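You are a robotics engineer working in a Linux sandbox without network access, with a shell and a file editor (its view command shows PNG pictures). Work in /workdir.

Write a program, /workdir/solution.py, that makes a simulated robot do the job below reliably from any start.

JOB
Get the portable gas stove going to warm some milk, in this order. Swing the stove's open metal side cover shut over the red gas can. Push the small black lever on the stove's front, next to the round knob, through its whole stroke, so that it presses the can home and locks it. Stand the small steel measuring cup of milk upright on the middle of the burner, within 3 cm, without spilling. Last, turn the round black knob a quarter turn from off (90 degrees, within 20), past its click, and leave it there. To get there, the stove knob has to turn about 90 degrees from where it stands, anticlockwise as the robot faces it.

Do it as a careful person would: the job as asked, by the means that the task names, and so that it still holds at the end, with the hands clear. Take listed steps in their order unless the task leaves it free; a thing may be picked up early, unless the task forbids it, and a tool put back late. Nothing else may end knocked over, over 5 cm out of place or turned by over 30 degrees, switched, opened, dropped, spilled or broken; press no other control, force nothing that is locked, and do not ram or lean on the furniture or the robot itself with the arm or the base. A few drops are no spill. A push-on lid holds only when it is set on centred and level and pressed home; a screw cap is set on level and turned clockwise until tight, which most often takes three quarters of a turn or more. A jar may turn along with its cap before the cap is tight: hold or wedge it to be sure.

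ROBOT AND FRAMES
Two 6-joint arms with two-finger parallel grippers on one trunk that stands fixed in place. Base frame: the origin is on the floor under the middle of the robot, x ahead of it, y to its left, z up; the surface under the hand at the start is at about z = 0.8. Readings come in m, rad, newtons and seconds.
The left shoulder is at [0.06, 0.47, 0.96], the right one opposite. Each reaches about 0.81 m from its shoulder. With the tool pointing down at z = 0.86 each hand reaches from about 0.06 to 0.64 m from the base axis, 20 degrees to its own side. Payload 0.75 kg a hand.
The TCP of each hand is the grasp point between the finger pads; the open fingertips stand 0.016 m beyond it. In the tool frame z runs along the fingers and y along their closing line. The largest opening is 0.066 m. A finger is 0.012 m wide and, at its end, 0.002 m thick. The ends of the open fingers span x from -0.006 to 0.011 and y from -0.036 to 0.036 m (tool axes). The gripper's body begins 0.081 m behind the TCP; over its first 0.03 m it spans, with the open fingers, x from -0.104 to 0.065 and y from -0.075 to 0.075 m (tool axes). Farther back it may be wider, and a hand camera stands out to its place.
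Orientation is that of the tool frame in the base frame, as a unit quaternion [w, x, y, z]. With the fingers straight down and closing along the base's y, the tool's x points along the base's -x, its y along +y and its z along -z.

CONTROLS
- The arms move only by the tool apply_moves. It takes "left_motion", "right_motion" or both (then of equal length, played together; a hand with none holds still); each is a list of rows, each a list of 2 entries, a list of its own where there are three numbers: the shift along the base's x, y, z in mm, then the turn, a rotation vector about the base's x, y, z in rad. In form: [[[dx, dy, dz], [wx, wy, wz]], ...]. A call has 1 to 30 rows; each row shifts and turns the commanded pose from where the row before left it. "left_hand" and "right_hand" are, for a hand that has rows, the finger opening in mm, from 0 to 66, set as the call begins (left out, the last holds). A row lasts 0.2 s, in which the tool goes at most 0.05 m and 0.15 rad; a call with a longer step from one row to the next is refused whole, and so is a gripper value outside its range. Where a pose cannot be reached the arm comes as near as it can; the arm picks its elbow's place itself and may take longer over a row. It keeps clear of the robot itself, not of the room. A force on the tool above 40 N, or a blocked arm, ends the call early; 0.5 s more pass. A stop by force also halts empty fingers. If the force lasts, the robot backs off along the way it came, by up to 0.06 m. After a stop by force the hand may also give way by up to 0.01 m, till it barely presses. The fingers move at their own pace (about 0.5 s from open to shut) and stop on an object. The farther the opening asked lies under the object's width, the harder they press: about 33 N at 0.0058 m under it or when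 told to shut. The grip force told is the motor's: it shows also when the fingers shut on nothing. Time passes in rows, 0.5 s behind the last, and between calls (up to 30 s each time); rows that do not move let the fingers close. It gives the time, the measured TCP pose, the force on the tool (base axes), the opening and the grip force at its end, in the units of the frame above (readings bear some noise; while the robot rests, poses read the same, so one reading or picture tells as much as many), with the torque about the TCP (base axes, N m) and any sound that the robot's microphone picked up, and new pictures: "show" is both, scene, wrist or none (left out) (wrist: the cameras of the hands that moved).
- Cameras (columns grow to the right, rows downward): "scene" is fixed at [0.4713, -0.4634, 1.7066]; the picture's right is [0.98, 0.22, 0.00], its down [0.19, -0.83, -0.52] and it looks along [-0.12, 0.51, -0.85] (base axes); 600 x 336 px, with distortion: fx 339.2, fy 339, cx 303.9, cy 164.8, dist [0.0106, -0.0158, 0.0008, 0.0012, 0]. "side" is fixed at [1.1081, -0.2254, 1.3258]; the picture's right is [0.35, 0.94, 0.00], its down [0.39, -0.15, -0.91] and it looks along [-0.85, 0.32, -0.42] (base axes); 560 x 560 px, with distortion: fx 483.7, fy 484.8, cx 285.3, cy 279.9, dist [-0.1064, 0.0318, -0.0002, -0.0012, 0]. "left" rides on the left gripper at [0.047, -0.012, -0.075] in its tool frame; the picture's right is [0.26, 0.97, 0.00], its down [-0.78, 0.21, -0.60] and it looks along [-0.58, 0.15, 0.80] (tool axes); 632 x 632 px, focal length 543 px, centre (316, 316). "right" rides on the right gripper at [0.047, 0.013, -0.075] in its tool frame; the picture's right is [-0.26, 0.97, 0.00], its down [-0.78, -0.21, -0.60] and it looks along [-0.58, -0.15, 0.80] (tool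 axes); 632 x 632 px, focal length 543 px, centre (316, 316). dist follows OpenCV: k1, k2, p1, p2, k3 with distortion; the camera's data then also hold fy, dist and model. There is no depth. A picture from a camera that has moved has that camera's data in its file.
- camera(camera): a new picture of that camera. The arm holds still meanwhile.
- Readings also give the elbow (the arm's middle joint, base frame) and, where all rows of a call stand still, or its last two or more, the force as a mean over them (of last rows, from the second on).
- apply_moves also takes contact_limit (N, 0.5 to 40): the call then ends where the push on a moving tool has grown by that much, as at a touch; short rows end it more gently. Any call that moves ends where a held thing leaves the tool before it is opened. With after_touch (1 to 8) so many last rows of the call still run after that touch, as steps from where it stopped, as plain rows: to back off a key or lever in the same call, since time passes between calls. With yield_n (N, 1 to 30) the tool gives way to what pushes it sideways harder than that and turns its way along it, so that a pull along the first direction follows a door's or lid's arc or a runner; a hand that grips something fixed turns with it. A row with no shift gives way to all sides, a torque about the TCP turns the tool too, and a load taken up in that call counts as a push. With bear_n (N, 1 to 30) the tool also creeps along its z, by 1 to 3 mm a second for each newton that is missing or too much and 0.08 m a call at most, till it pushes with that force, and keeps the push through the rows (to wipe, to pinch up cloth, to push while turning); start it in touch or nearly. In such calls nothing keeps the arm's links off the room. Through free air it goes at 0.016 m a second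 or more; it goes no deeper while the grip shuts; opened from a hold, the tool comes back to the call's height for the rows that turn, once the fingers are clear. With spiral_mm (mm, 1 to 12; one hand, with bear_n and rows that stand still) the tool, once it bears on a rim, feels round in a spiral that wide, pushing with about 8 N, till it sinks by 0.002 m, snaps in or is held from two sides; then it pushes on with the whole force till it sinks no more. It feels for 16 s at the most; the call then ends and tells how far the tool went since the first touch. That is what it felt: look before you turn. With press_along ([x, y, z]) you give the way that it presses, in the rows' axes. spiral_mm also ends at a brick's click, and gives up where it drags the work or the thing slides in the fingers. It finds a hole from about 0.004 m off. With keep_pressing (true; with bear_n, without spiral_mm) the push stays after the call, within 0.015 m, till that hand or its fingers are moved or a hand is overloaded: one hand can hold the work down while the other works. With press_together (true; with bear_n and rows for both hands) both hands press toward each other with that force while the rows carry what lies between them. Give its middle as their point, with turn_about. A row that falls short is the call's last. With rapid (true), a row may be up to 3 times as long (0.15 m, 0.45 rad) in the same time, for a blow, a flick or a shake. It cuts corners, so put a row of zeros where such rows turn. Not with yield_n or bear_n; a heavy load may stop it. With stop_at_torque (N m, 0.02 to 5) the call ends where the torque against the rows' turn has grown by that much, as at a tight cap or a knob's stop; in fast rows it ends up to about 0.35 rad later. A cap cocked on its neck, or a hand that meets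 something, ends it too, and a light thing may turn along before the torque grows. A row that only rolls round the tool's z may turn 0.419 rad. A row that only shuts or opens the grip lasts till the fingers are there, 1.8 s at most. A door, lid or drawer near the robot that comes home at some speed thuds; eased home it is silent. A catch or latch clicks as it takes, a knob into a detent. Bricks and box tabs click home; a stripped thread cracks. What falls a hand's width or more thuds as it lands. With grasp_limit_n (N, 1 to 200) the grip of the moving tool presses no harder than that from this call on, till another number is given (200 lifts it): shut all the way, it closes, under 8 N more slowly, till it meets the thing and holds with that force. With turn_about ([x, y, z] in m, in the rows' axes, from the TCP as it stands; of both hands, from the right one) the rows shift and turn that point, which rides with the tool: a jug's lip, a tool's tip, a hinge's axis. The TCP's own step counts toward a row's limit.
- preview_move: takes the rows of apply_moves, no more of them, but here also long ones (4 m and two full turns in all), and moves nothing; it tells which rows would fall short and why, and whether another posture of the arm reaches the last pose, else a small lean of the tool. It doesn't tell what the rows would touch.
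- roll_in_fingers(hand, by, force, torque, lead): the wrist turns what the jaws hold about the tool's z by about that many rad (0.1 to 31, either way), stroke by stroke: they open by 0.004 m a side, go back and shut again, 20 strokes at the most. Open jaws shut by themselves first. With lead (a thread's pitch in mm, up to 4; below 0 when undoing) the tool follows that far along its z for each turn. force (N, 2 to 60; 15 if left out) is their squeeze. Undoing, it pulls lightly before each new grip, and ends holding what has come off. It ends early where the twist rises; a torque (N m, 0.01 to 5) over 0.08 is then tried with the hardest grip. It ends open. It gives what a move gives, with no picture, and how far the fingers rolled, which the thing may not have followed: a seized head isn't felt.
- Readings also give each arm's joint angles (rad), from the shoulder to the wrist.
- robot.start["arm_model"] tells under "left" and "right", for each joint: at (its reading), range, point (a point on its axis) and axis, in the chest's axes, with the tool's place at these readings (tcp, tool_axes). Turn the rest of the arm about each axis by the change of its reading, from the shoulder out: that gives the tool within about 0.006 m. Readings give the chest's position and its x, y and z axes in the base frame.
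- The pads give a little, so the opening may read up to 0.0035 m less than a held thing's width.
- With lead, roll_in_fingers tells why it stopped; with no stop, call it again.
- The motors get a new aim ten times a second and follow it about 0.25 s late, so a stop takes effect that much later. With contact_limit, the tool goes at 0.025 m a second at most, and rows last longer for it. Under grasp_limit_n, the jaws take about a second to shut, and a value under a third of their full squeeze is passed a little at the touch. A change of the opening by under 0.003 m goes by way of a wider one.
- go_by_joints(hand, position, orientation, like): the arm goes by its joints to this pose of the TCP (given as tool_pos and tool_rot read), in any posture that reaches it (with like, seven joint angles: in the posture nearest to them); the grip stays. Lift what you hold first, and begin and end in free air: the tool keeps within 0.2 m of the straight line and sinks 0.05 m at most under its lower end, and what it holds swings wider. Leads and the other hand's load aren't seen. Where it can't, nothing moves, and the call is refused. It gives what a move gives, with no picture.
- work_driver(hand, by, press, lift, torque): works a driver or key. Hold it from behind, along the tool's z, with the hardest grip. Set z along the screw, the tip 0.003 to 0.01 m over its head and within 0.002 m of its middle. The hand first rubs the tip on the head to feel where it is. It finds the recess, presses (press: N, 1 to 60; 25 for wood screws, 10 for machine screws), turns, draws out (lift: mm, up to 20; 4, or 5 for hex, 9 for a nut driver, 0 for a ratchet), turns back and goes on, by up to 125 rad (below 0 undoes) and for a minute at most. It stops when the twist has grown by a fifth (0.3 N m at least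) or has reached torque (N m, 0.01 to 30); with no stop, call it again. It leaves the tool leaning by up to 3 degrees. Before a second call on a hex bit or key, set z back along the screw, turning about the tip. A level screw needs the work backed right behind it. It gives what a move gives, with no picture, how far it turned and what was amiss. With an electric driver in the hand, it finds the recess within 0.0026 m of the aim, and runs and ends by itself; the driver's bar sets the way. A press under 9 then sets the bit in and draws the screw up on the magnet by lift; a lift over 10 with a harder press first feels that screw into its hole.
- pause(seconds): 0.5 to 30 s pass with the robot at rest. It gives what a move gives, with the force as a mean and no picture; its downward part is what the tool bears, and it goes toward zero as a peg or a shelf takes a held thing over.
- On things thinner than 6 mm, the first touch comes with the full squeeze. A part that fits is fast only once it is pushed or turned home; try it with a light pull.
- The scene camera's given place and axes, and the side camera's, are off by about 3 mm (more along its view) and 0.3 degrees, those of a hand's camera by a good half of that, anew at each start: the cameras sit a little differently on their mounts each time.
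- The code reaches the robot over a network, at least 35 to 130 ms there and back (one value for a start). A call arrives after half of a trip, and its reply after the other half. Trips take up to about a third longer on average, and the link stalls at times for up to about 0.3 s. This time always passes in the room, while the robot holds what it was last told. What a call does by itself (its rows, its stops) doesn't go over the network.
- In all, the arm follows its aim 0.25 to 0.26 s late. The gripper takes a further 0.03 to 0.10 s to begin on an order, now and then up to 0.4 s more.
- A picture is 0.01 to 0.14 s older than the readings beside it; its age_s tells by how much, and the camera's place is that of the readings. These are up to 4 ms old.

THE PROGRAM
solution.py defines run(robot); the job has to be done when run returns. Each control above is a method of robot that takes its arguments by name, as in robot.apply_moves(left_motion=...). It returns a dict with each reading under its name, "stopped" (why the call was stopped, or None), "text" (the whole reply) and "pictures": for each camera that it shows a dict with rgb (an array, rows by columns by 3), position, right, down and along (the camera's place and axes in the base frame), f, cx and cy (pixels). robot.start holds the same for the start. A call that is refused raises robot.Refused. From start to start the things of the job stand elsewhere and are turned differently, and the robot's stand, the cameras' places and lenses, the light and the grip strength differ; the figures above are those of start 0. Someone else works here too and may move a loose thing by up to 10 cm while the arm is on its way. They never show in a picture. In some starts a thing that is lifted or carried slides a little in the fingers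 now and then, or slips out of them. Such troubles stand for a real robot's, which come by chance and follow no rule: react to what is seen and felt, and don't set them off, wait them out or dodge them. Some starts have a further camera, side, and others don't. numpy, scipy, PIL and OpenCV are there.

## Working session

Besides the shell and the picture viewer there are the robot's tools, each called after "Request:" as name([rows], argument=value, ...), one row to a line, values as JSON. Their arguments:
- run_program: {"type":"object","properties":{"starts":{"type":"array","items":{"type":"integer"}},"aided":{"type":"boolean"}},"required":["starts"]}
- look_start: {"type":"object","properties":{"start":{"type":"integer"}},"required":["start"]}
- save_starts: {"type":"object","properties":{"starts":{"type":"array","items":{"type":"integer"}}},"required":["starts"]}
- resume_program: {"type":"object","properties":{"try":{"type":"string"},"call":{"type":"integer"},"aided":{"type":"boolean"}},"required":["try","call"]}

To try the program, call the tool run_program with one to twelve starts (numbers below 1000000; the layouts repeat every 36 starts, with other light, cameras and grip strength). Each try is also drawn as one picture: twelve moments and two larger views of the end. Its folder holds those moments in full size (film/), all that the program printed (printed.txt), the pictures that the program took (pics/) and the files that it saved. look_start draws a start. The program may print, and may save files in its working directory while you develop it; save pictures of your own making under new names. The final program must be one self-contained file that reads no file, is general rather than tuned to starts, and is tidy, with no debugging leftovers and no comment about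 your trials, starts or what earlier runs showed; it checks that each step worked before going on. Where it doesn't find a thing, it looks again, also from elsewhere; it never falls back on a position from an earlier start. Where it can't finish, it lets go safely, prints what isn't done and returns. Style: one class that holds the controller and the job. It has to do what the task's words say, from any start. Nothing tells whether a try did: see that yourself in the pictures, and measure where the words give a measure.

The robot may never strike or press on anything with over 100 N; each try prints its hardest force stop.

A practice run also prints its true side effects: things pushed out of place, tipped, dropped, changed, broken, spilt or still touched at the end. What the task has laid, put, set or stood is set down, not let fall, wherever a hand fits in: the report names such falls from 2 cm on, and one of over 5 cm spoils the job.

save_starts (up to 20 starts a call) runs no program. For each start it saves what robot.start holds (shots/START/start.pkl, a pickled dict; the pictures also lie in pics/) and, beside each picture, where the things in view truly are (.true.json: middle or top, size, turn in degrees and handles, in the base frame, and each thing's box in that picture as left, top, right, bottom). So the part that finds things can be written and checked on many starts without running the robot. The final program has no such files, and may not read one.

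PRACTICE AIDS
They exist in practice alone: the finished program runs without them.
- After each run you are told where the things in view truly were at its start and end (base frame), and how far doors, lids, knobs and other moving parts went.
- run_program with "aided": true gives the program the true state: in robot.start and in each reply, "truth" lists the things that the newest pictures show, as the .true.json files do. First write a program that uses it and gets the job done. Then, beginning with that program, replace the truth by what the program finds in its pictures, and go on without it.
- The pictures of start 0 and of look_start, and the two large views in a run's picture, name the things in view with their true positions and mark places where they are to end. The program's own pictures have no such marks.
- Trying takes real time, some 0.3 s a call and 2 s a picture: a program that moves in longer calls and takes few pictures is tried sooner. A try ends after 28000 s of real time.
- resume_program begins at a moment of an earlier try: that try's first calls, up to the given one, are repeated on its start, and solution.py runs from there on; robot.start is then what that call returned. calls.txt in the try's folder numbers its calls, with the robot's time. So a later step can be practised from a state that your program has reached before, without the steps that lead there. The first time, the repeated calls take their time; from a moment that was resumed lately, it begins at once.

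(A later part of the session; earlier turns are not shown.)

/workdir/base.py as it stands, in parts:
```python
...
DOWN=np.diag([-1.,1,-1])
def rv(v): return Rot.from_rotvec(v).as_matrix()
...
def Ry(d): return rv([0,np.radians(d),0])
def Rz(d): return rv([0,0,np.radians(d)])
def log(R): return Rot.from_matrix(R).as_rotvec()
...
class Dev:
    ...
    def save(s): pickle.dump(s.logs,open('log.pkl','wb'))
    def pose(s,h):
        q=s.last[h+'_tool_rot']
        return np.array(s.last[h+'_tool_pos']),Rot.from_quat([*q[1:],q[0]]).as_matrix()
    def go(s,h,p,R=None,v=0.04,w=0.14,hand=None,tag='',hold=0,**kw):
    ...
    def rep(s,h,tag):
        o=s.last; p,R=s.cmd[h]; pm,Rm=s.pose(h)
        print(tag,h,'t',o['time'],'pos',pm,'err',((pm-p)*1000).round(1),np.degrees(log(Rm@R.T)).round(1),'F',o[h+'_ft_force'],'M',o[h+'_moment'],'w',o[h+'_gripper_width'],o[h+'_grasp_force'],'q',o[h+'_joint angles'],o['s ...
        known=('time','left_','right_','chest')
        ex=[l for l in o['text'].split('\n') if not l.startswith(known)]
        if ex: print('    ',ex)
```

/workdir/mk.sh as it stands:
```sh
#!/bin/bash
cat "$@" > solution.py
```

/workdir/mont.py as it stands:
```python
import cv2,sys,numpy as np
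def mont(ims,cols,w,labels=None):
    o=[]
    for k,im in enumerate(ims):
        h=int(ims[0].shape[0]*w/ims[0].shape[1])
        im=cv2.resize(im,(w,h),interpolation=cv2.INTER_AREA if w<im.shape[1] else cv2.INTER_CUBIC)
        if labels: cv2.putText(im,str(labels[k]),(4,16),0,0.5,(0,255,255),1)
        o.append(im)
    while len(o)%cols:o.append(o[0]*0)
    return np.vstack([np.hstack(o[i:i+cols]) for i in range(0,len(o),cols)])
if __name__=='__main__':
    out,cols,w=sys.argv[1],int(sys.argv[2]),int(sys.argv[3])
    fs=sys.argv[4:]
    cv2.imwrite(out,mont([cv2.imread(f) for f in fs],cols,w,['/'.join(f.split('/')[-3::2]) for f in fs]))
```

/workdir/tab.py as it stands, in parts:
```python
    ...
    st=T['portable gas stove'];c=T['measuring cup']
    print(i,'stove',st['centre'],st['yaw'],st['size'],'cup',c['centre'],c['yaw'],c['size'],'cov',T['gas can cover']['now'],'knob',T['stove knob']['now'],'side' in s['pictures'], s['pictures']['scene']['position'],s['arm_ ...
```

View /workdir/v/a.png

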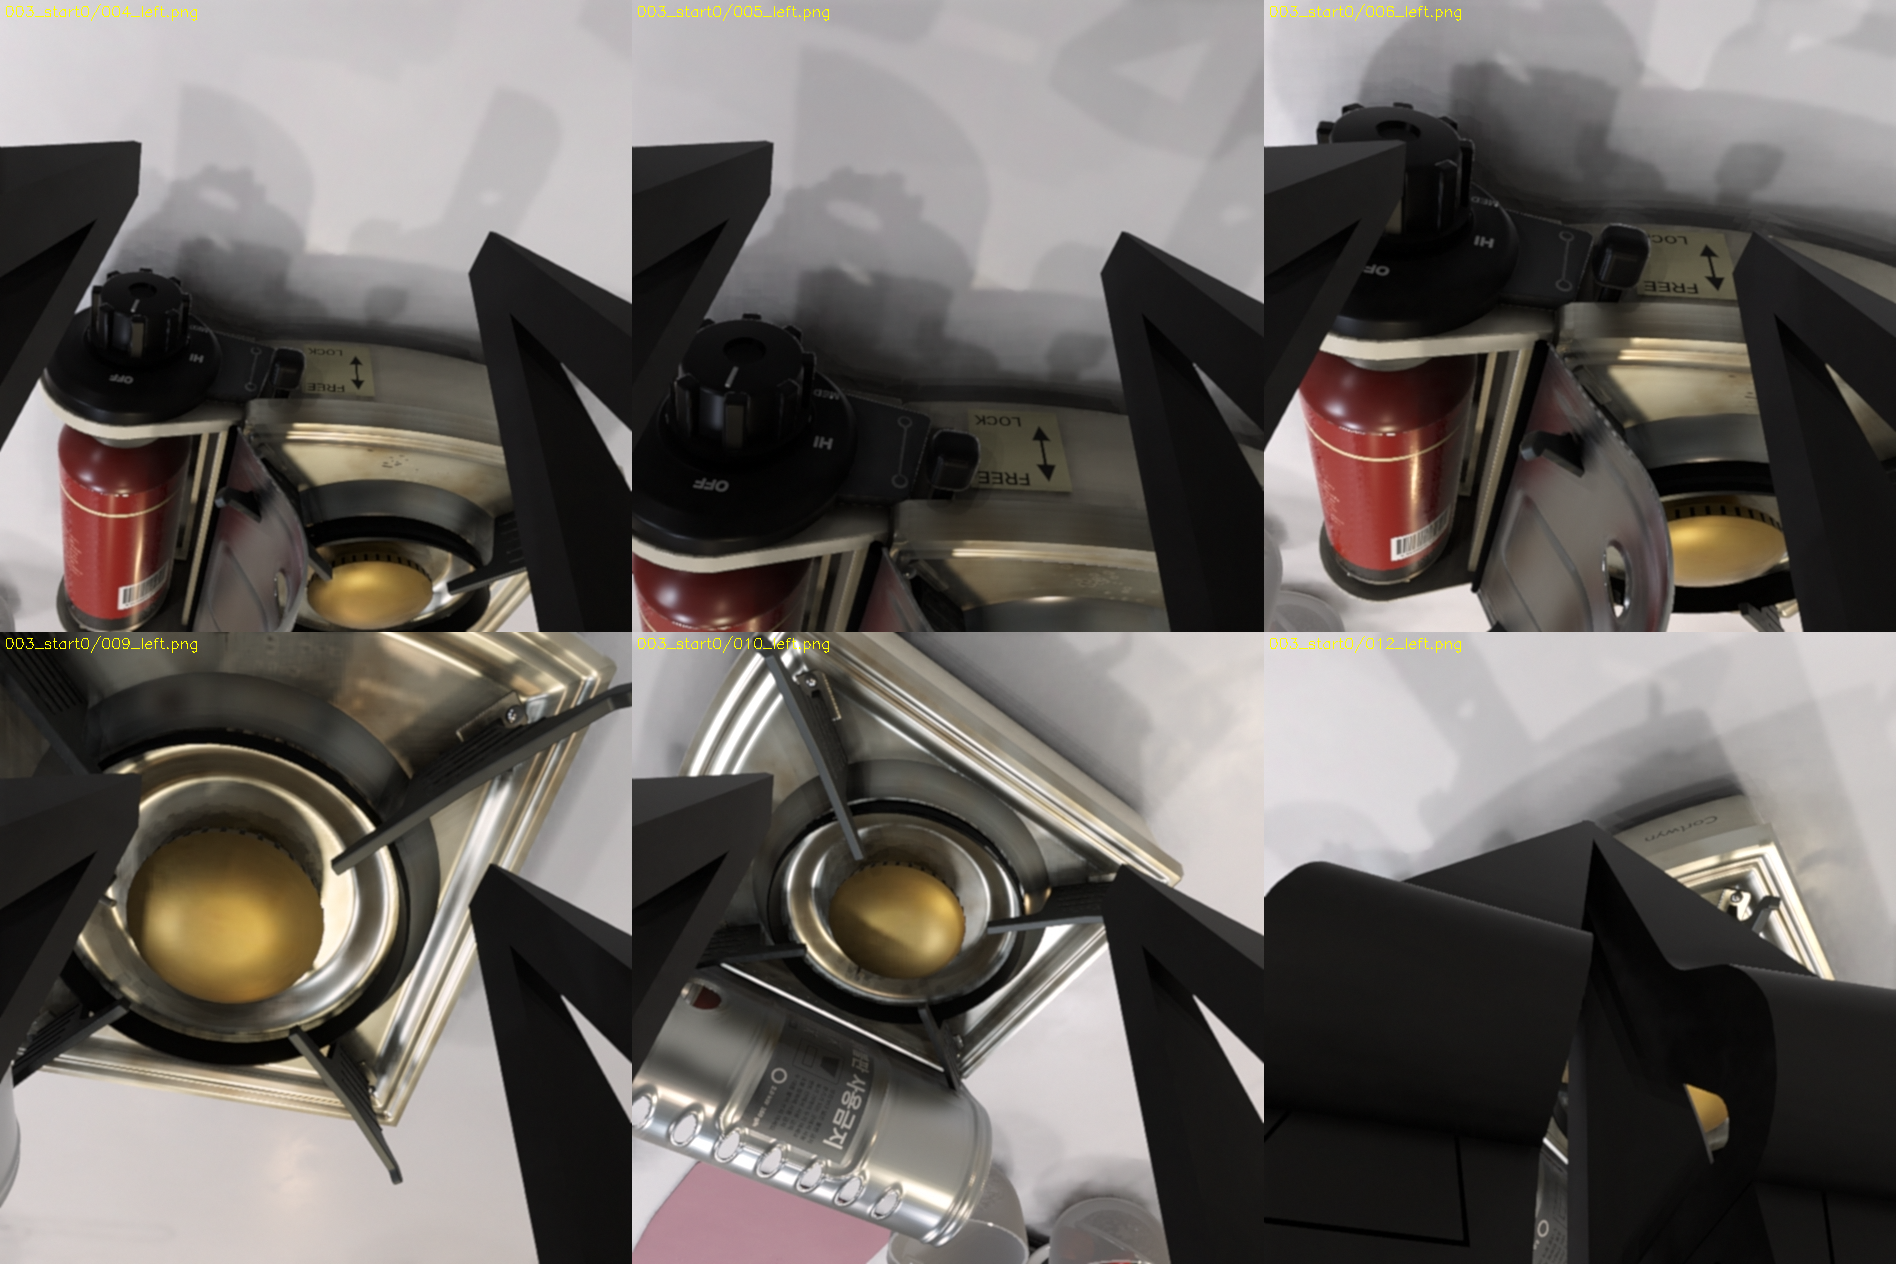

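View /workdir/v/b.png

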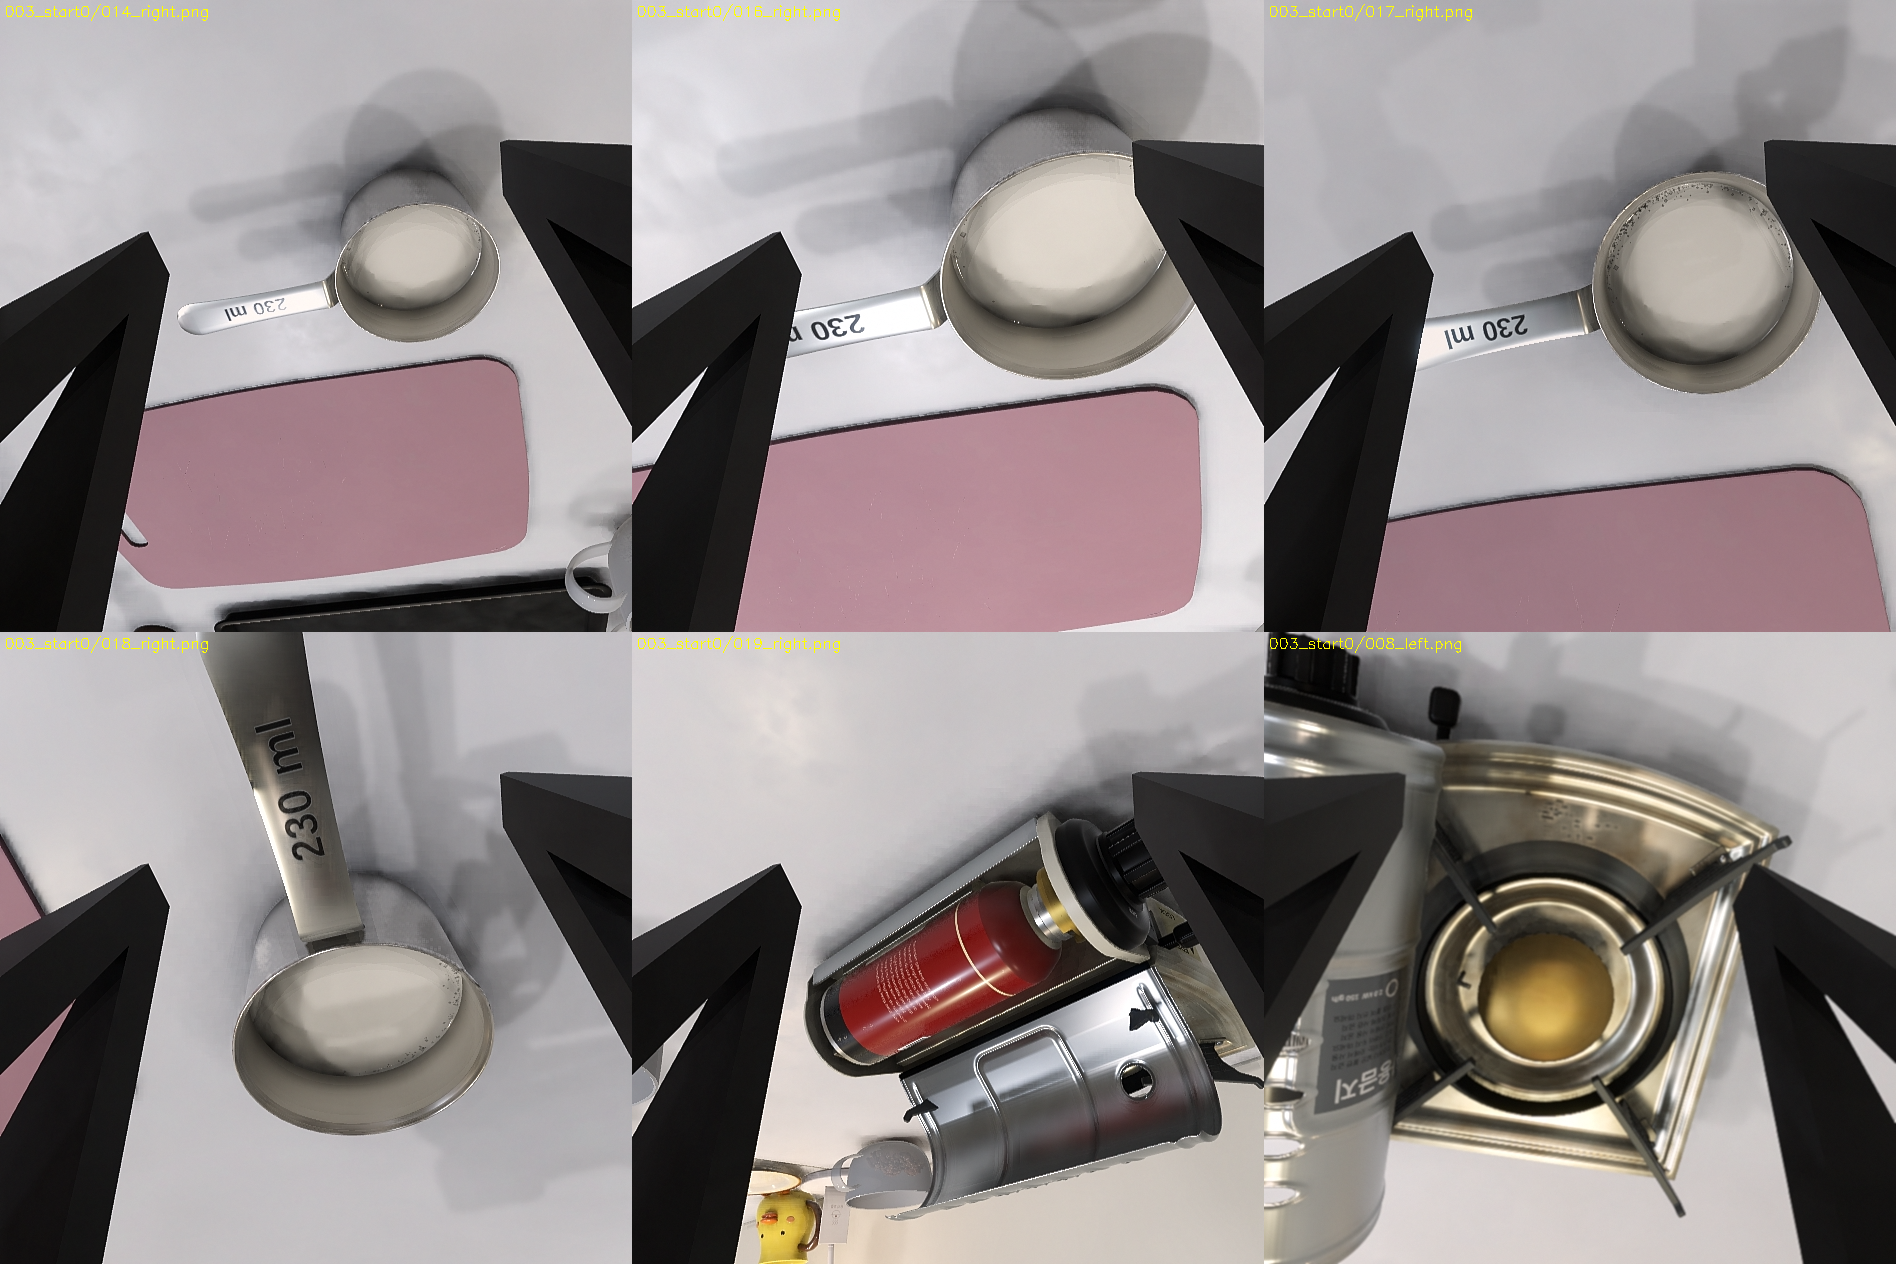

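```bash
cd /workdir; cat > vis.py <<'E'
import numpy as np,cv2,json,pickle
from base import *
def load(f):
    c=json.load(open(f.replace('.png','.json'))); c['rgb']=cv2.imread(f)[...,::-1].copy()
    for k in('position','right','down','along'): c[k]=np.array(c[k])
    return c
def camR(c):
    R=np.array([c['right'],c['down'],c['along']]).T
    u,_,v=np.linalg.svd(R); return u@v
def proj(c,P,R=None,t=None):
    R=camR(c) if R is None else R; t=c['position'] if t is None else t
    X=(np.atleast_2d(P)-t)@R
    x,y=X[:,0]/X[:,2],X[:,1]/X[:,2]
    if 'dist' in c:
        k1,k2,p1,p2,k3=c['dist']; r=x*x+y*y; g=1+k1*r+k2*r*r+k3*r**3
        x,y=x*g+2*p1*x*y+p2*(r+2*x*x),y*g+p1*(r+2*y*y)+2*p2*x*y
    return np.c_[c['f']*x+c['cx'],c.get('fy',c['f'])*y+c['cy']]
def circ(c,r,ax='z',n=60):
    a=np.linspace(0,2*np.pi,n); z=0*a
    return np.array(c)+r*(np.c_[np.cos(a),np.sin(a),z] if ax=='z' else np.c_[z,np.cos(a),np.sin(a)])
def dots(im,uv,col=(0,255,0),r=1,s=1):
    for u,v in uv:
        if abs(u)<5000 and abs(v)<5000: cv2.circle(im,(int(round(((u+.5)*s-.5)*16)),int(round(((v+.5)*s-.5)*16))),int(r*16),col,-1,cv2.LINE_AA,4)
def grid(f,x0,y0,x1,y1,s,g=0.7,step=20):
    im=cv2.imread(f)[y0:y1,x0:x1]; im=((im/255.)**g*255).astype('uint8')
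    im=cv2.resize(im,None,fx=s,fy=s,interpolation=cv2.INTER_CUBIC)
    for x in range(-(-x0//step)*step,x1,step):
        cv2.putText(im,str(x),(int((x-x0+.5)*s)-12,10),0,0.35,(0,255,255),1)
        for y in range(-(-y0//step)*step,y1,step):
            cv2.circle(im,(int((x-x0+.5)*s),int((y-y0+.5)*s)),1,(0,255,0),-1)
    for y in range(-(-y0//step)*step,y1,step): cv2.putText(im,str(y),(0,int((y-y0+.5)*s)+4),0,0.35,(0,255,255),1)
    return im
E
cat > t.py <<'E'
from vis import *
from mont import mont
ims=[];L=[]
for i in [0,2,3,5,11,14,15,17,20,21,22,23]:
    c=load(f'shots/{i}/pics/000_left.png'); T={t['name']:t for t in json.load(open(f'shots/{i}/pics/000_scene.true.json'))['things']}
    im=c['rgb'][...,::-1].copy()
    b=np.array(T['stove burner']['top'])
    dots(im,proj(c,circ(b-[0,0,0.015],0.025)));dots(im,proj(c,circ(T['stove knob']['handles'][0],0.017,'x')));dots(im,proj(c,T['gas can lever']['centre']),r=3)
    dots(im,proj(c,circ(np.array(T['butane can']['centre'])+[.08,0,0],0.033,'x')))
    ims.append(im);L.append(i)
cv2.imwrite('v/a.png',mont(ims,4,420,L))
E
python3 t.py; python3 -c "
import pickle,os
for i in range(40):
    s=pickle.load(open(f'shots/{i}/start.pkl','rb'));p=s['pictures']
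    if i<14:print(i,[(k,p[k]['rgb'].shape[:2],p[k]['f'],p[k]['cx'],p[k].get('model')) for k in p], s['left_tool_pos'],s['right_tool_pos'])
"
```

```text
0 [('scene', (336, 600), 339.2, 303.9, 'radial'), ('right', (632, 632), 542.9, 316.0, None), ('left', (632, 632), 542.9, 316.0, None), ('side', (560, 560), 483.7, 285.3, 'radial')] [0.3234, 0.2649, 1.104] [0.2897, -0.0153, 1.0763]
1 [('scene', (336, 600), 403.1, 303.9, 'radial'), ('right', (632, 632), 542.9, 316.0, None), ('left', (632, 632), 542.9, 316.0, None), ('side', (560, 560), 563.6, 285.3, 'radial')] [0.4127, 0.3636, 1.078] [0.2821, -0.0677, 1.0764]
2 [('scene', (336, 600), 456.9, 303.9, 'radial'), ('right', (632, 632), 542.9, 316.0, None), ('left', (632, 632), 542.9, 316.0, None), ('side', (560, 560), 588.5, 285.3, 'radial')] [0.3289, 0.2583, 1.0781] [0.2891, -0.027, 1.0754]
3 [('scene', (336, 600), 396.4, 303.9, 'radial'), ('right', (632, 632), 542.9, 316.0, None), ('left', (632, 632), 542.9, 316.0, None), ('side', (560, 560), 676.0, 285.3, 'radial')] [0.3601, 0.3896, 1.1291] [0.2896, -0.0176, 1.075]
4 [('scene', (336, 600), 456.9, 303.9, 'radial'), ('right', (632, 632), 542.9, 316.0, None), ('left', (632, 632), 542.9, 316.0, None), ('side', (560, 560), 651.4, 285.3, 'radial')] [0.3064, 0.2846, 1.159] [0.2898, -0.0111, 1.075]
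5 [('scene', (336, 600), 456.9, 303.9, 'radial'), ('right', (632, 632), 542.9, 316.0, None), ('left', (632, 632), 542.9, 316.0, None), ('side', (560, 560), 676.0, 285.3, 'radial')] [0.2995, 0.2927, 1.1827] [0.3958, -0.4709, 1.0364]
6 [('scene', (336, 600), 361.5, 303.9, 'radial'), ('right', (632, 632), 542.9, 316.0, None), ('left', (632, 632), 542.9, 316.0, None), ('side', (560, 560), 561.7, 285.3, 'radial')] [0.2893, 0.205, 1.1252] [0.2884, -0.0346, 1.0757]
7 [('scene', (336, 600), 456.9, 303.9, 'radial'), ('right', (632, 632), 542.9, 316.0, None), ('left', (632, 632), 542.9, 316.0, None), ('side', (560, 560), 676.0, 285.3, 'radial')] [0.3683, 0.3185, 1.1078] [0.2878, -0.0368, 1.076]
8 [('scene', (336, 600), 402.6, 303.9, 'radial'), ('right', (632, 632), 542.9, 316.0, None), ('left', (632, 632), 542.9, 316.0, None), ('side', (560, 560), 581.2, 285.3, 'radial')] [0.2781, 0.2205, 1.1486] [0.2871, -0.0416, 1.0761]
9 [('scene', (336, 600), 358.1, 303.9, 'radial'), ('right', (632, 632), 542.9, 316.0, None), ('left', (632, 632), 542.9, 316.0, None), ('side', (560, 560), 563.0, 285.3, 'radial')] [0.3156, 0.2753, 1.1517] [0.2868, -0.0433, 1.0767]
10 [('scene', (336, 600), 372.5, 303.9, 'radial'), ('right', (632, 632), 542.9, 316.0, None), ('left', (632, 632), 542.9, 316.0, None), ('side', (560, 560), 581.3, 285.3, 'radial')] [0.3294, 0.3014, 1.123] [0.2889, -0.0282, 1.0757]
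11 [('scene', (336, 600), 426.1, 303.9, 'radial'), ('right', (632, 632), 542.9, 316.0, None), ('left', (632, 632), 542.9, 316.0, None), ('side', (560, 560), 511.9, 285.3, 'radial')] [0.3193, 0.271, 1.1084] [0.396, -0.4709, 1.0373]
12 [('scene', (336, 600), 456.9, 303.9, 'radial'), ('right', (632, 632), 542.9, 316.0, None), ('left', (632, 632), 542.9, 316.0, None), ('side', (560, 560), 593.3, 285.3, 'radial')] [0.3335, 0.2525, 1.1135] [0.2899, -0.02, 1.0788]
13 [('scene', (336, 600), 402.3, 303.9, 'radial'), ('right', (632, 632), 542.9, 316.0, None), ('left', (632, 632), 542.9, 316.0, None), ('side', (560, 560), 599.9, 285.3, 'radial')] [0.395, 0.2953, 1.0778] [0.2866, -0.0472, 1.0765]
```

View /workdir/v/a.png

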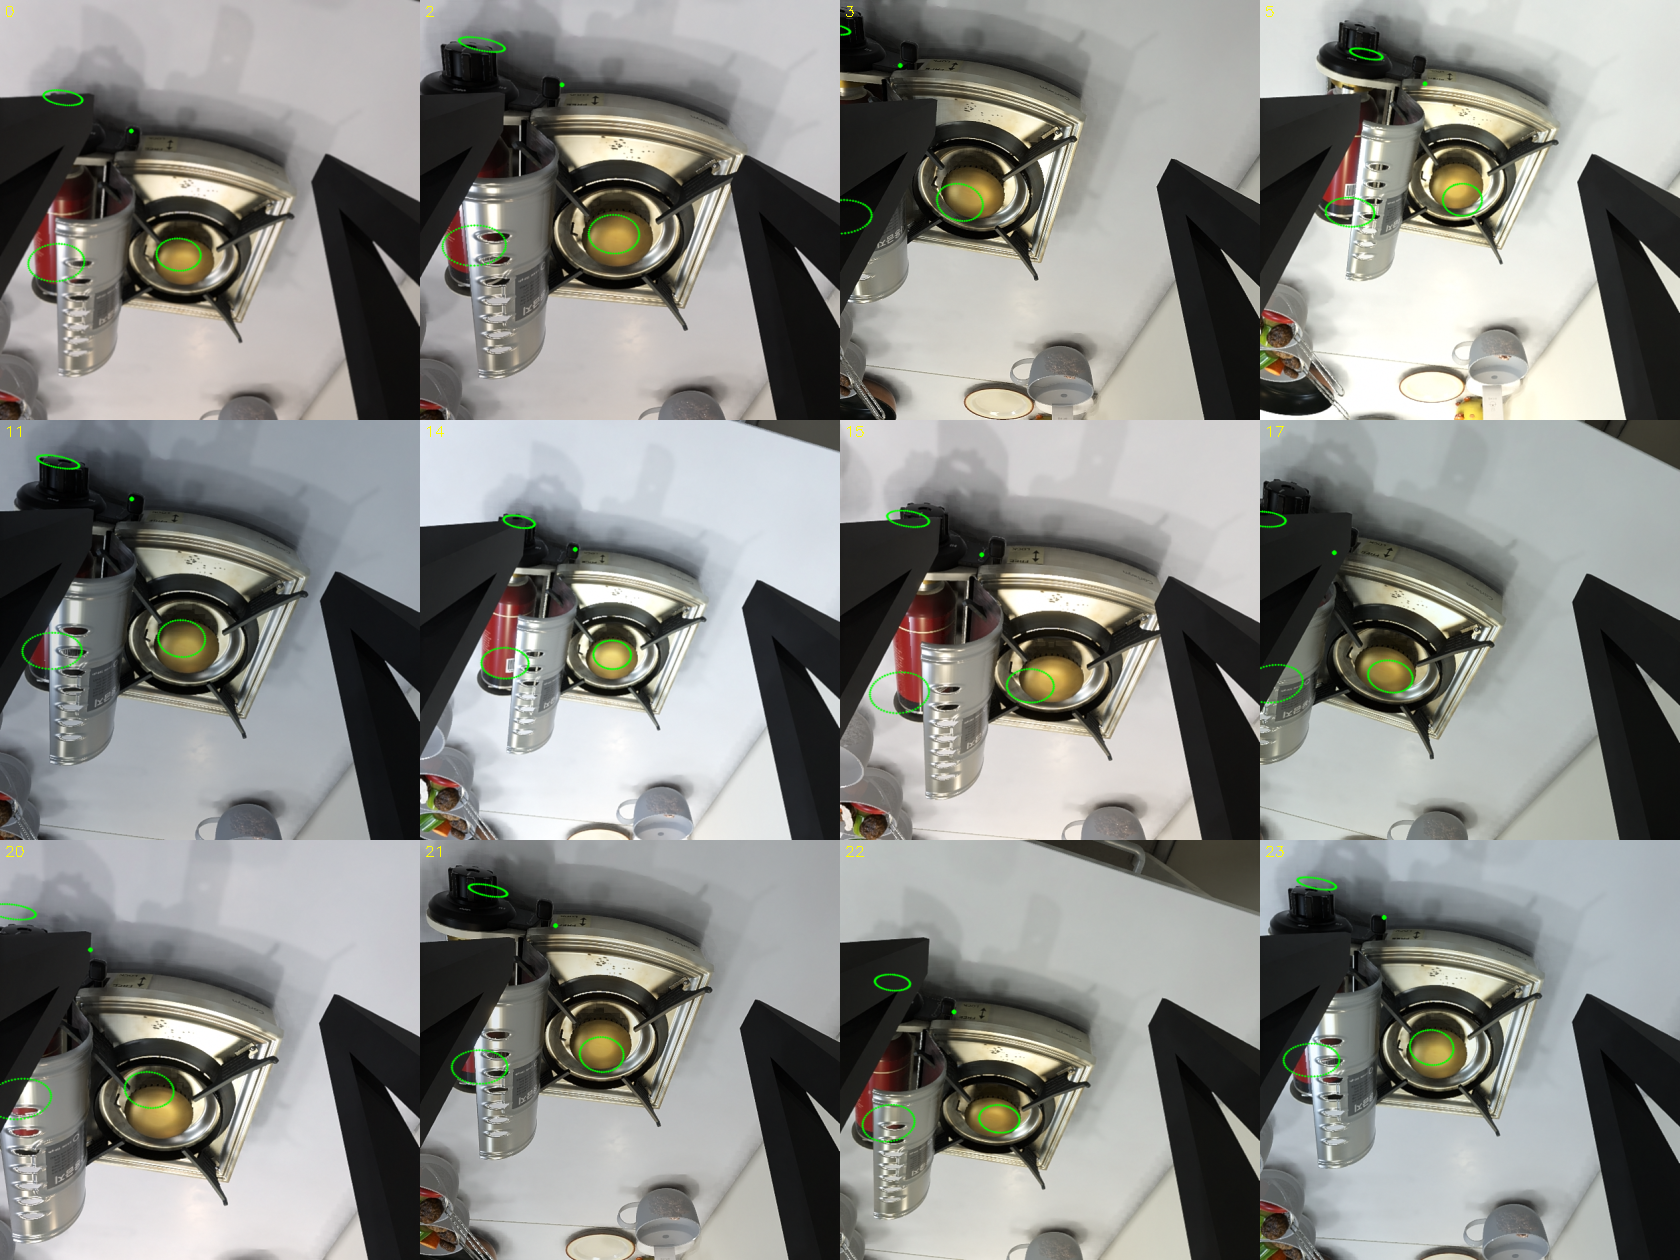

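```bash
cd /workdir; cat >> base.py <<'E'
class Kin:
    def __init__(s,start,h):
        m=start['arm_model'][h]; k=[0,1,3,4,5,6]; c=np.array(start['chest position'])
        s.at=np.array(m['at'])[k]; s.pt=np.array(m['point'])[k]+c; s.ax=np.array(m['axis'])[k]; s.ax/=np.linalg.norm(s.ax,axis=1)[:,None]
        s.rng=np.array(m['range'])[k]; s.tcp=np.array(m['tcp'])+c; s.R=Rot.from_matrix(np.array(m['tool_axes']).T).as_matrix()
    def fk(s,q):
        R=np.eye(3);t=np.zeros(3);A=[];P=[]
        for i in range(6):
            A.append(R@s.ax[i]);P.append(R@s.pt[i]+t)
            Q=rv(s.ax[i]*(q[i]-s.at[i])); t=t+R@(s.pt[i]-Q@s.pt[i]); R=R@Q
        p=R@s.tcp+t; A=np.array(A);P=np.array(P)
        return p,R@s.R,np.r_[np.cross(A,p-P).T,A.T]
    def ik(s,p,R,q=None):
        q=np.array(s.at if q is None else q,float)
        for _ in range(100):
            a,B,J=s.fk(q); e=np.r_[p-a,log(R@B.T)]
            if np.linalg.norm(e)<1e-6:break
            d=np.linalg.solve(J.T@J+1e-5*np.eye(6),J.T@e); q=np.clip(q+d/max(1,abs(d).max()/0.2),*s.rng.T)
        return q,np.linalg.norm(e)
def qof(o,h): return np.array(o[h+'_joint angles'])[[0,1,3,4,5,6]]
def poseof(o,h):
    q=o[h+'_tool_rot']; return np.array(o[h+'_tool_pos']),Rot.from_quat([*q[1:],q[0]]).as_matrix()
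E
cat > t.py <<'E'
from vis import *
L=pickle.load(open('runs/003_start0/log.pkl','rb'))
C=[([0.32,0.22,1.05],DOWN)]*3+[([0.32,0.2,0.95],DOWN),([0.35,0.19,0.88],DOWN),([0.40,0.19,0.92],Ry(-10)@DOWN),([0.40,0.19,0.98],Ry(20)@DOWN),([0.48,0.28,1.05],Ry(20)@DOWN),([0.50,0.31,0.98],DOWN),([0.53,0.40,1.03],Rz(-70)@DOWN),([0.38,0.35,1.0],Rz(-45)@DOWN),([0.38,0.35,1.0],Rz(-45)@DOWN),
([0.35,-0.2,1.0],DOWN),([0.41,-0.2,0.9],DOWN),([0.43,-0.2,0.95],Ry(25)@DOWN),([0.453,-0.25,0.9],Rz(90)@DOWN),([0.42,-0.02,0.97],Rz(60)@Ry(-20)@DOWN)]
for i,(o,(p,R)) in enumerate(zip(L[1:],C)):
    h='left' if i<12 else 'right'; K=Kin(L[0],h)
    q=qof(o,h); pm,Rm=poseof(o,h); a,B,J=K.fk(q)
    qm,_=K.ik(pm,Rm,q); qc,e=K.ik(np.array(p),R,q)
    tau=J.T@np.r_[o[h+'_ft_force'],o[h+'_moment']]
    print(((a-pm)*1000).round(1),'dq',((qm-qc)*1000).round(1),'tau',tau.round(2))
E
python3 t.py
```

```text
[-0.1 -0.2  0.2] dq [ -2.4 -12.4  -8.1   3.1   9.3  -2.4] tau [-0.16 -2.09 -2.5   0.01 -0.18 -0.02]
[ 0.1 -0.5  0.1] dq [-0.5 -8.9 -7.   3.   7.5 -0.6] tau [-0.28 -1.96 -2.14 -0.07  0.03 -0.01]
[-0.1 -0.2 -0.3] dq [-0.3 -9.1 -6.1  3.   6.8 -0.4] tau [-0.3  -2.31 -2.18 -0.13  0.17 -0.07]
[ 0.4 -0.2  0.2] dq [ -0.4 -14.9  -2.6   1.3   7.5  -0.9] tau [-0.3  -2.42 -2.51 -0.04 -0.17  0.02]
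[ 0.1 -0.1  0. ] dq [  2.3 -18.9  10.3   1.7   4.4   5.5] tau [ 0.56 -0.75  0.69  0.39  1.05  0.1 ]
[ 0.   0.6 -0.6] dq [ 4.3  5.3 23.4  1.8 -5.6 -2.5] tau [ 0.21  2.44  4.22  0.37  1.91 -0.02]
[-0.1 -0.2 -0. ] dq [  3.  -20.1  33.2  -9.4 -20.8   1.3] tau [ 0.44  1.58  5.71 -0.51  3.56  0.06]
[-0.2 -0.5  0.5] dq [  0.3 -19.6  37.9   8.9 -19.4   5.5] tau [ 0.6   2.83  5.98 -0.12  4.71 -0.01]
[-0.1 -0.2 -0.1] dq [ 0.2 31.4 -1.2 11.2  6.2  0.8] tau [ 0.06 -0.78 -6.31  0.19 -4.56  0.04]
[-0.2 -0.6 -0.4] dq [-4.5  6.7 -7.4 15.2 19.5  3. ] tau [0.12 2.86 6.92 0.05 4.26 0.  ]
[0.  0.3 0.3] dq [-12.8  22.9 -11.9  19.1  16.  -18. ] tau [-0.23 -0.25 -4.78 -0.05 -2.76 -0.  ]
[0.  0.4 0.2] dq [-11.6  19.3  -7.6  19.1  15.3 -16.8] tau [-0.26  0.12 -3.43 -0.13 -2.47 -0.01]
[-0.2 -0.1  0.2] dq [ 0.1 11.  -8.3  8.1 11.7  0.8] tau [-0.03 -0.38 -4.89 -0.07 -3.14 -0.01]
[ 0.2 -0.1  0.8] dq [ -3.1 -36.1  21.8  12.    5.8  -7.7] tau [ 0.83 -0.36  1.81  0.24  1.64 -0.03]
[ 0.4 -0.1 -0.1] dq [ -3.8 -35.5  40.4   5.5 -16.5  -1.8] tau [ 1.24  1.6   5.18 -0.23  3.5   0.04]
[-0.1  0.3 -0.2] dq [ -8.5  30.8 -21.6  14.7  51.1  -9.5] tau [ 0.09  0.   -5.27 -0.03 -3.71 -0.04]
[-0.5  0.4  0.4] dq [-10.6 -11.6   7.4  27.1  22.1 -21.7] tau [-0.01  1.57  5.63 -0.21  4.35 -0.04]
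```

```bash
cd /workdir; cat >> base.py <<'E'
def settle(d,h,p,R,n=4,tol=0.0012,**kw):
    p=np.array(p,float)
    for i in range(n):
        pm,Rm=d.pose(h); e=p-pm; r=log(R@Rm.T)
        if np.linalg.norm(e)<tol and np.linalg.norm(r)<0.015: break
        pc,Rc=d.cmd[h]
        rep=d.rep; d.rep=lambda *a:None
        d.go(h,pc+e,rv(r)@Rc,hold=1); d.rep=rep
        pm,Rm=d.pose(h); print('   settle',((pm-p)*1000).round(1),np.degrees(log(Rm@R.T)).round(1),d.last[h+'_ft_force'],d.last['stopped'])
def rel(d,h,p,R,**kw):
    pm,Rm=d.pose(h); pc,Rc=d.cmd[h]
    return d.go(h,pc+np.array(p)-pm,R@Rm.T@Rc,**kw)
def tr(o,*names):
    for t in o.get('truth',[]):
        if any(n in t['name'] for n in names): print('      T',{k:v for k,v in t.items() if k in('name','centre','yaw','tilt','now','handles','foot_top_z')})
E
sed -i "s/known=('time','left_','right_','chest')/known=('time','left_','right_','chest','left joints','right joints')/; s/,'q',o\[h+'_joint angles'\]//" base.py
cat > e2.py <<'E'
def run(robot):
    d=Dev(robot)
    try:
        h='right'; R=Rz(90)@Ry(-20)@DOWN
        d.go(h,[0.453,-0.24,0.91],R,tag='above',hand=45); settle(d,h,[0.453,-0.24,0.91],R)
        rel(d,h,[0.453,-0.24,0.855],R,tag='down'); settle(d,h,[0.453,-0.24,0.85],R)
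        d.go(h,*d.cmd[h],show='both')
        o=d.go(h,*d.cmd[h],hand=0,hold=4,show='both',tag='shut'); tr(o,'measuring')
        o=d.go(h,d.cmd[h][0]+[0,0,0.04],v=0.01,show='both',tag='lift'); tr(o,'measuring')
        o=robot.pause(seconds=5); o=robot.camera(camera='side'); tr(o,'measuring')
        R=Rz(0)@Ry(-20)@DOWN
        o=rel(d,h,[0.35,0.0,0.875],R,v=0.015,w=0.1,show='both',tag='carry'); tr(o,'measuring')
        o=rel(d,h,[0.35,0.0,0.85],R,v=0.005,show='both',tag='lower'); tr(o,'measuring')
        settle(d,h,[0.35,0.0,0.85],R)
        o=d.go(h,*d.cmd[h],hand=45,hold=3,show='both',tag='open'); tr(o,'measuring')
        d.go(h,[0.33,0.0,0.95],R); d.go(h,[0.3,-0.3,1.0],DOWN)
        h='left'
        R=Rz(-30)@Ry(-20)@DOWN
        d.go(h,[0.5,0.28,1.03],R,hand=0); d.go(h,[0.5,0.28,0.97],R); settle(d,h,[0.5,0.28,0.965],R)
        for y,z in((0.24,0.965),(0.22,0.965),(0.2,0.965),(0.18,0.96),(0.16,0.95),(0.15,0.93)):
            o=rel(d,h,[0.5,y,z],R,v=0.01,tag='cov'); o=robot.camera(camera='side'); tr(o,'cover')
    finally:
        d.save()
E
./mk.sh base.py e2.py
```

```text
(no output)
```

Request:
run_program(starts=[0], aided=true)

```text
start 0: the program ran to its end; ended at 51 s after 42 calls; force stops 0; side effects: none; picture: runs/004_start0/film.png
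truly, at the start (base frame, m): gas can cover middle [0.557, 0.215, 0.929], turned to 108.0 degrees (shut 0.0, open 108.0); gas can lever middle [0.434, 0.217, 0.854], slid to 0.0001 (shut 0.0, open 0.024); measuring cup middle [0.453, -0.219, 0.826], turned -90.0 degrees; stove burner top [0.559, 0.291, 0.894], turned -90.0 degrees; stove knob middle [0.426, 0.149, 0.84], turned to 0.0 degrees (shut 0.0, open 170.0); portable gas stove middle [0.55, 0.25, 0.852], turned -90.0 degrees; butane can middle [0.561, 0.147, 0.844], turned -90.0 degrees; can pusher middle [0.632, 0.159, 0.835], slid to 0.0 (shut 0.0, open 0.006); utensil drawer middle [0.463, -0.134, 0.702], slid to 0.0 (shut 0.0, open 0.33)
truly, at the end (base frame, m): gas can cover middle [0.557, 0.14, 0.867], turned to -0.0 degrees (shut 0.0, open 108.0); gas can lever middle [0.434, 0.217, 0.854], slid to 0.0001 (shut 0.0, open 0.024); measuring cup middle [0.371, 0.001, 0.826], turned -179.0 degrees; stove burner top [0.559, 0.291, 0.894], turned -90.0 degrees; stove knob middle [0.426, 0.149, 0.84], turned to 0.0 degrees (shut 0.0, open 170.0); butane can middle [0.561, 0.147, 0.844], turned -90.0 degrees; can pusher middle [0.632, 0.159, 0.835], slid to 0.0 (shut 0.0, open 0.006); portable gas stove middle [0.55, 0.25, 0.852], turned -90.0 degrees; starch cup middle [0.788, -0.014, 0.838], turned -99.0 degrees; kitchen timer dial middle [0.575, -0.575, 0.848], turned to 0.0 degrees (shut 0.0, open 355.0); chopping board middle [0.68, -0.299, 0.802], turned -90.0 degrees; kitchen timer middle [0.575, -0.575, 0.817], turned -80.0 degrees; pepper strip middle [0.923, 0.054, 0.865], turned -91.0 degrees; carrot piece middle [0.921, 0.023, 0.835], turned -82.0 degrees
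truly, parts that move: gas can cover turns from 0 (shut) to 108 (open) degrees: 108 at the start, -0 to 108 on the way, -0 at the end; gas can lever slides from 0 (shut) to 24 (open) mm: 0.1 at the start, 0.1 to 0.1 on the way, 0.1 at the end; stove knob turns from 0 (shut) to 170 (open) degrees: 0 at the start, 0 to 0 on the way, 0 at the end; can pusher slides from 0 (shut) to 6 (open) mm: 0 at the start, 0 to 0 on the way, 0 at the end; utensil drawer slides from 0 (shut) to 330 (open) mm: 0 at the start, 0 to 0 on the way, 0 at the end; kitchen timer dial turns from 0 (shut) to 355 (open) degrees: 0 at the start, 0 to 0 on the way, 0 at the end
, 'centre': [0.371, 0.001, 0.826], 'yaw': -179.0, 'tilt': 0, 'foot_top_z': [0.8, 0.852], 'handles': [[0.322, 0.001, 0.85]]}
 right t 34.8 pos [ 0.3289 -0.0038  0.9296] err [ -1.1  -3.8 -20.4] [-1.5  0.5  0.2] F [-0.2, 1.3, -7.6] M [0.2, -0.12, 0.07] w 0.0451 0.0 None
 right t 36.9 pos [ 0.2991 -0.2972  1.0035] err [-0.9  2.8  3.5] [ 0.6  0.5 -0.1] F [10.1, 7.2, 1.3] M [0.09, -0.24, -0.03] w 0.0451 0.1 None
 left t 38.5 pos [0.4937 0.2825 1.029 ] err [-6.3  2.5 -1. ] [-0.2  1.1 -0.1] F [-16.5, 5.3, -5.6] M [0.25, 0.3, 0.01] w 0.0 26.5 None
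 left t 39.5 pos [0.4991 0.2813 0.9753] err [-0.9  1.3  5.3] [-0.8  0.  -0.4] F [3.2, -2.6, 7.8] M [0.2, 0.3, -0.01] w 0.0 25.4 None
   settle [ 0.4  0.5 -1.1] [-0.  -0.   0.2] [3.2, 0.0, 6.6] None
   settle [ 0.3  0.5 -1.5] [0.1 0.1 0.2] [2.3, 0.3, 5.8] None
   settle [-0.6 -0.7 -1.8] [ 0.   0.1 -0.1] [6.2, -2.3, 5.9] None
   settle [-0.7 -0.7 -2. ] [-0.   0.2 -0.3] [-1.8, 0.8, 0.9] None
cov left t 44.7 pos [0.4983 0.2423 0.9642] err [-3.2  3.2 -1.9] [-0.6  0.5 -0.1] F [-16.6, 9.0, -5.1] M [-0.27, -0.35, -0.01] w 0.0 25.9 None
      T {'name': 'gas can cover', 'centre': [0.557, 0.215, 0.929], 'handles': [[0.558, 0.188, 0.971]], 'now': 108.0}
cov left t 45.9 pos [0.5005 0.2204 0.965 ] err [-2.7  3.6 -1.9] [-0.5  0.6 -0.2] F [-16.1, 10.8, -4.3] M [-0.28, -0.35, -0.02] w 0.0 25.7 None
      T {'name': 'gas can cover', 'centre': [0.557, 0.207, 0.93], 'handles': [[0.558, 0.174, 0.969]], 'now': 100.1}
cov left t 47.2 pos [0.4992 0.1998 0.9647] err [-3.5  3.4 -2.2] [-0.3  0.7 -0.3] F [-15.1, 10.6, -2.3] M [0.18, 0.36, 0.01] w 0.0 25.6 None
      T {'name': 'gas can cover', 'centre': [0.557, 0.191, 0.93], 'handles': [[0.558, 0.149, 0.958]], 'now': 84.4}
cov left t 48.4 pos [0.5009 0.1795 0.96  ] err [-2.6  2.9 -2.2] [-0.3  0.5 -0.4] F [-15.7, 11.6, -5.1] M [-0.27, -0.28, -0.04] w 0.0 25.4 None
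     ['heard: click']
      T {'name': 'gas can cover', 'centre': [0.557, 0.14, 0.867], 'handles': [[0.558, 0.108, 0.828]], 'now': -0.0}
cov left t 49.7 pos [0.4983 0.1609 0.9497] err [-4.3  3.8 -2.5] [-0.1  0.8 -0.6] F [-15.4, 12.2, -2.6] M [0.16, 0.35, -0.01] w 0.0 26.3 None
      T {'name': 'gas can cover', 'centre': [0.557, 0.14, 0.867], 'handles': [[0.558, 0.108, 0.828]], 'now': -0.0}
cov left t 50.9 pos [0.4996 0.1503 0.9303] err [-4.7  4.1 -2.2] [ 0.2  0.9 -0. ] F [-15.3, 12.7, -1.2] M [0.24, 0.43, 0.0] w 0.0 25.5 None
      T {'name': 'gas can cover', 'centre': [0.557, 0.14, 0.867], 'handles': [[0.558, 0.108, 0.828]], 'now': -0.0}
```

```bash
cd /workdir; head -c 4200 $(ls -d runs/* | tail -1)/printed.txt; ls $(ls -d runs/* | tail -1)/pics/*.png | xargs -n1 basename | tr '\n' ' '
```

```text
above right t 3.0 pos [ 0.4505 -0.2418  0.9196] err [-2.5 -1.8  9.6] [0.4 1.4 0.3] F [1.4, 0.8, 5.8] M [-0.16, 0.24, 0.17] w 0.0451 0.1 None
   settle [ 1.9 -1.4  0.4] [ 0.3  0.1 -0.3] [2.0, 0.2, 7.1] None
   settle [-0.1  0.1 -1.6] [-0.2 -0.1  0.2] [4.0, 1.0, 5.5] None
   settle [-1.5  0.5 -1.7] [-0.2  0.4  0.3] [-5.4, -2.5, 3.0] None
   settle [-0.9  1.1 -1.7] [-0.   0.2  0.1] [2.3, 2.2, 4.1] None
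down right t 7.8 pos [ 0.4544 -0.2402  0.8605] err [-1.7 -1.7 10.5] [0.4 1.7 0.6] F [1.3, 0.7, 5.0] M [-0.15, 0.26, 0.13] w 0.0451 0.0 None
   settle [ 0.4 -1.9  0.1] [-0.1 -0.3 -0.1] [1.6, 1.2, 6.1] None
   settle [-1.1 -0.7 -2.6] [ 0.   0.2 -0.2] [-7.3, -3.7, 3.2] None
   settle [-1.9 -0.5 -2.4] [-0.   0.5 -0.2] [-13.4, -6.6, 1.0] None
   settle [-0.2  0.  -0.4] [-0.1  0.3  0.1] [-13.2, -4.5, 0.6] None
 right t 12.4 pos [ 0.4529 -0.2399  0.8497] err [-4.4 -4.7  5.3] [0.1 2.4 0.2] F [-12.6, -5.8, 0.9] M [0.07, -0.24, -0.13] w 0.0451 0.0 None
shut right t 14.2 pos [ 0.4531 -0.2395  0.8498] err [-4.2 -4.3  5.4] [0.2 2.3 0.3] F [-4.7, -1.8, 2.4] M [-0.16, 0.14, 0.08] w 0.0143 33.7 None
      T {'name': 'measuring cup', 'centre': [0.452, -0.219, 0.826], 'yaw': -88.0, 'tilt': 0, 'foot_top_z': [0.8, 0.852], 'handles': [[0.453, -0.268, 0.85]]}
lift right t 15.8 pos [ 0.45   -0.2407  0.8698] err [ -7.3  -5.5 -14.6] [-0.6  4.4  0.1] F [0.1, 0.4, -11.5] M [0.05, -0.24, -0.08] w 0.0143 33.0 None
      T {'name': 'measuring cup', 'centre': [0.448, -0.221, 0.846], 'yaw': -88.0, 'tilt': 2, 'foot_top_z': [0.817, 0.874], 'handles': [[0.45, -0.269, 0.87]]}
      T {'name': 'measuring cup', 'centre': [0.449, -0.221, 0.848], 'yaw': -88.0, 'tilt': 2, 'foot_top_z': [0.82, 0.876], 'handles': [[0.451, -0.269, 0.873]]}
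carry right t 25.6 pos [0.3539 0.001  0.8912] err [-3.4 -4.5  1.6] [0.4 0.3 0.6] F [-9.2, -20.2, -1.7] M [0.24, 0.11, 0.11] w 0.0143 32.5 None
      T {'name': 'measuring cup', 'centre': [0.374, 0.002, 0.871], 'yaw': -178.0, 'tilt': 5, 'foot_top_z': [0.839, 0.903], 'handles': [[0.324, 0.002, 0.893]]}
lower right t 28.1 pos [0.3496 0.0018 0.8494] err [-3.8 -2.7  1. ] [0.  0.3 0.8] F [1.7, 6.9, 1.3] M [-0.31, 0.14, -0.05] w 0.0143 32.5 None
      T {'name': 'measuring cup', 'centre': [0.369, 0.005, 0.829], 'yaw': -179.0, 'tilt': 2, 'foot_top_z': [0.8, 0.858], 'handles': [[0.32, 0.004, 0.851]]}
   settle [-1.1  0.5 -4. ] [-0.2 -0.  -0.2] [6.8, 16.6, 4.0] None
   settle [-1.1  0.4 -3.9] [-0.2 -0.  -0. ] [3.0, 9.6, -1.5] None
   settle [-0.7 -0.  -3.7] [-0.3  0.3  0.4] [1.2, 7.2, -4.9] None
   settle [ 0.5 -1.1 -3.8] [-0.2  0.2 -0.4] [9.0, 20.3, -3.3] None
open right t 33.6 pos [ 0.3518 -0.0026  0.8464] err [ -4.9  -4.4 -14.2] [-1.   0.9  0.7] F [6.3, 12.8, -5.2] M [0.16, -0.12, 0.04] w 0.0451 0.1 None
      T {'name': 'measuring cup', 'centre': [0.371, 0.001, 0.826], 'yaw': -179.0, 'tilt': 0, 'foot_top_z': [0.8, 0.852], 'handles': [[0.322, 0.001, 0.85]]}
 right t 34.8 pos [ 0.3289 -0.0038  0.9296] err [ -1.1  -3.8 -20.4] [-1.5  0.5  0.2] F [-0.2, 1.3, -7.6] M [0.2, -0.12, 0.07] w 0.0451 0.0 None
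 right t 36.9 pos [ 0.2991 -0.2972  1.0035] err [-0.9  2.8  3.5] [ 0.6  0.5 -0.1] F [10.1, 7.2, 1.3] M [0.09, -0.24, -0.03] w 0.0451 0.1 None
 left t 38.5 pos [0.4937 0.2825 1.029 ] err [-6.3  2.5 -1. ] [-0.2  1.1 -0.1] F [-16.5, 5.3, -5.6] M [0.25, 0.3, 0.01] w 0.0 26.5 None
 left t 39.5 pos [0.4991 0.2813 0.9753] err [-0.9  1.3  5.3] [-0.8  0.  -0.4] F [3.2, -2.6, 7.8] M [0.2, 0.3, -0.01] w 0.0 25.4 None
   settle [ 0.4  0.5 -1.1] [-0.  -0.   0.2] [3.2, 0.0, 6.6] None
   settle [ 0.3  0.5 -1.5] [0.1 0.1 0.2] [2.3, 0.3, 5.8] None
   settle [-0.6 -0.7 -1.8] [ 0.   0.1 -0.1] [6.2, -2.3, 5.9] None
   settle [-0.7 -0.7 -2. ] [-0.   0.2 -0.3] [-1.8, 0.8, 0.9] None
cov left t 44.7 pos [0.4983 0.2423 0.9642] err [-3.2  3.2 -1.9] [-0.6  0.5 -0.1] F [-16.6, 9.0, -5.1] M [-0.27, -0.35, -0.01] w 0.0 25.9 None
      T {'name': 'gas can cover', 'centre': [0.557, 0.215, 0.929], 'handles': [[0.558, 0.188, 0.971]], 'now': 108.0}
cov left t 45.9 pos [0.5005 0.2204 0.965 ] err [-2.7  3.6 -1.9] [-0.5  0.6 -0.2] F [-16.1, 10.8, -4.3] M [-0.28, -0.35, -0.02] w 0.0 25.7 None
      T {'name': 'gas can cover', 'centre': [0.557, 0.207, 0.93], 'handles': [[0.558, 0.174, 0.000_left.png 000_right.png 000_scene.png 000_side.png 013_right.png 013_scene.png 014_right.png 014_scene.png 015_right.png 015_scene.png 018_side.png 019_right.png 019_scene.png 020_right.png 020_scene.png 025_right.png 025_scene.png 037_side.png 039_side.png 041_side.png 043_side.png 045_side.png 048_side.png 
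```

```bash
cd /workdir; P=runs/004_start0/pics; python3 mont.py v/a.png 3 520 $P/{013,014,015,019,025}_right.png $P/048_side.png
```

```text
(no output)
```

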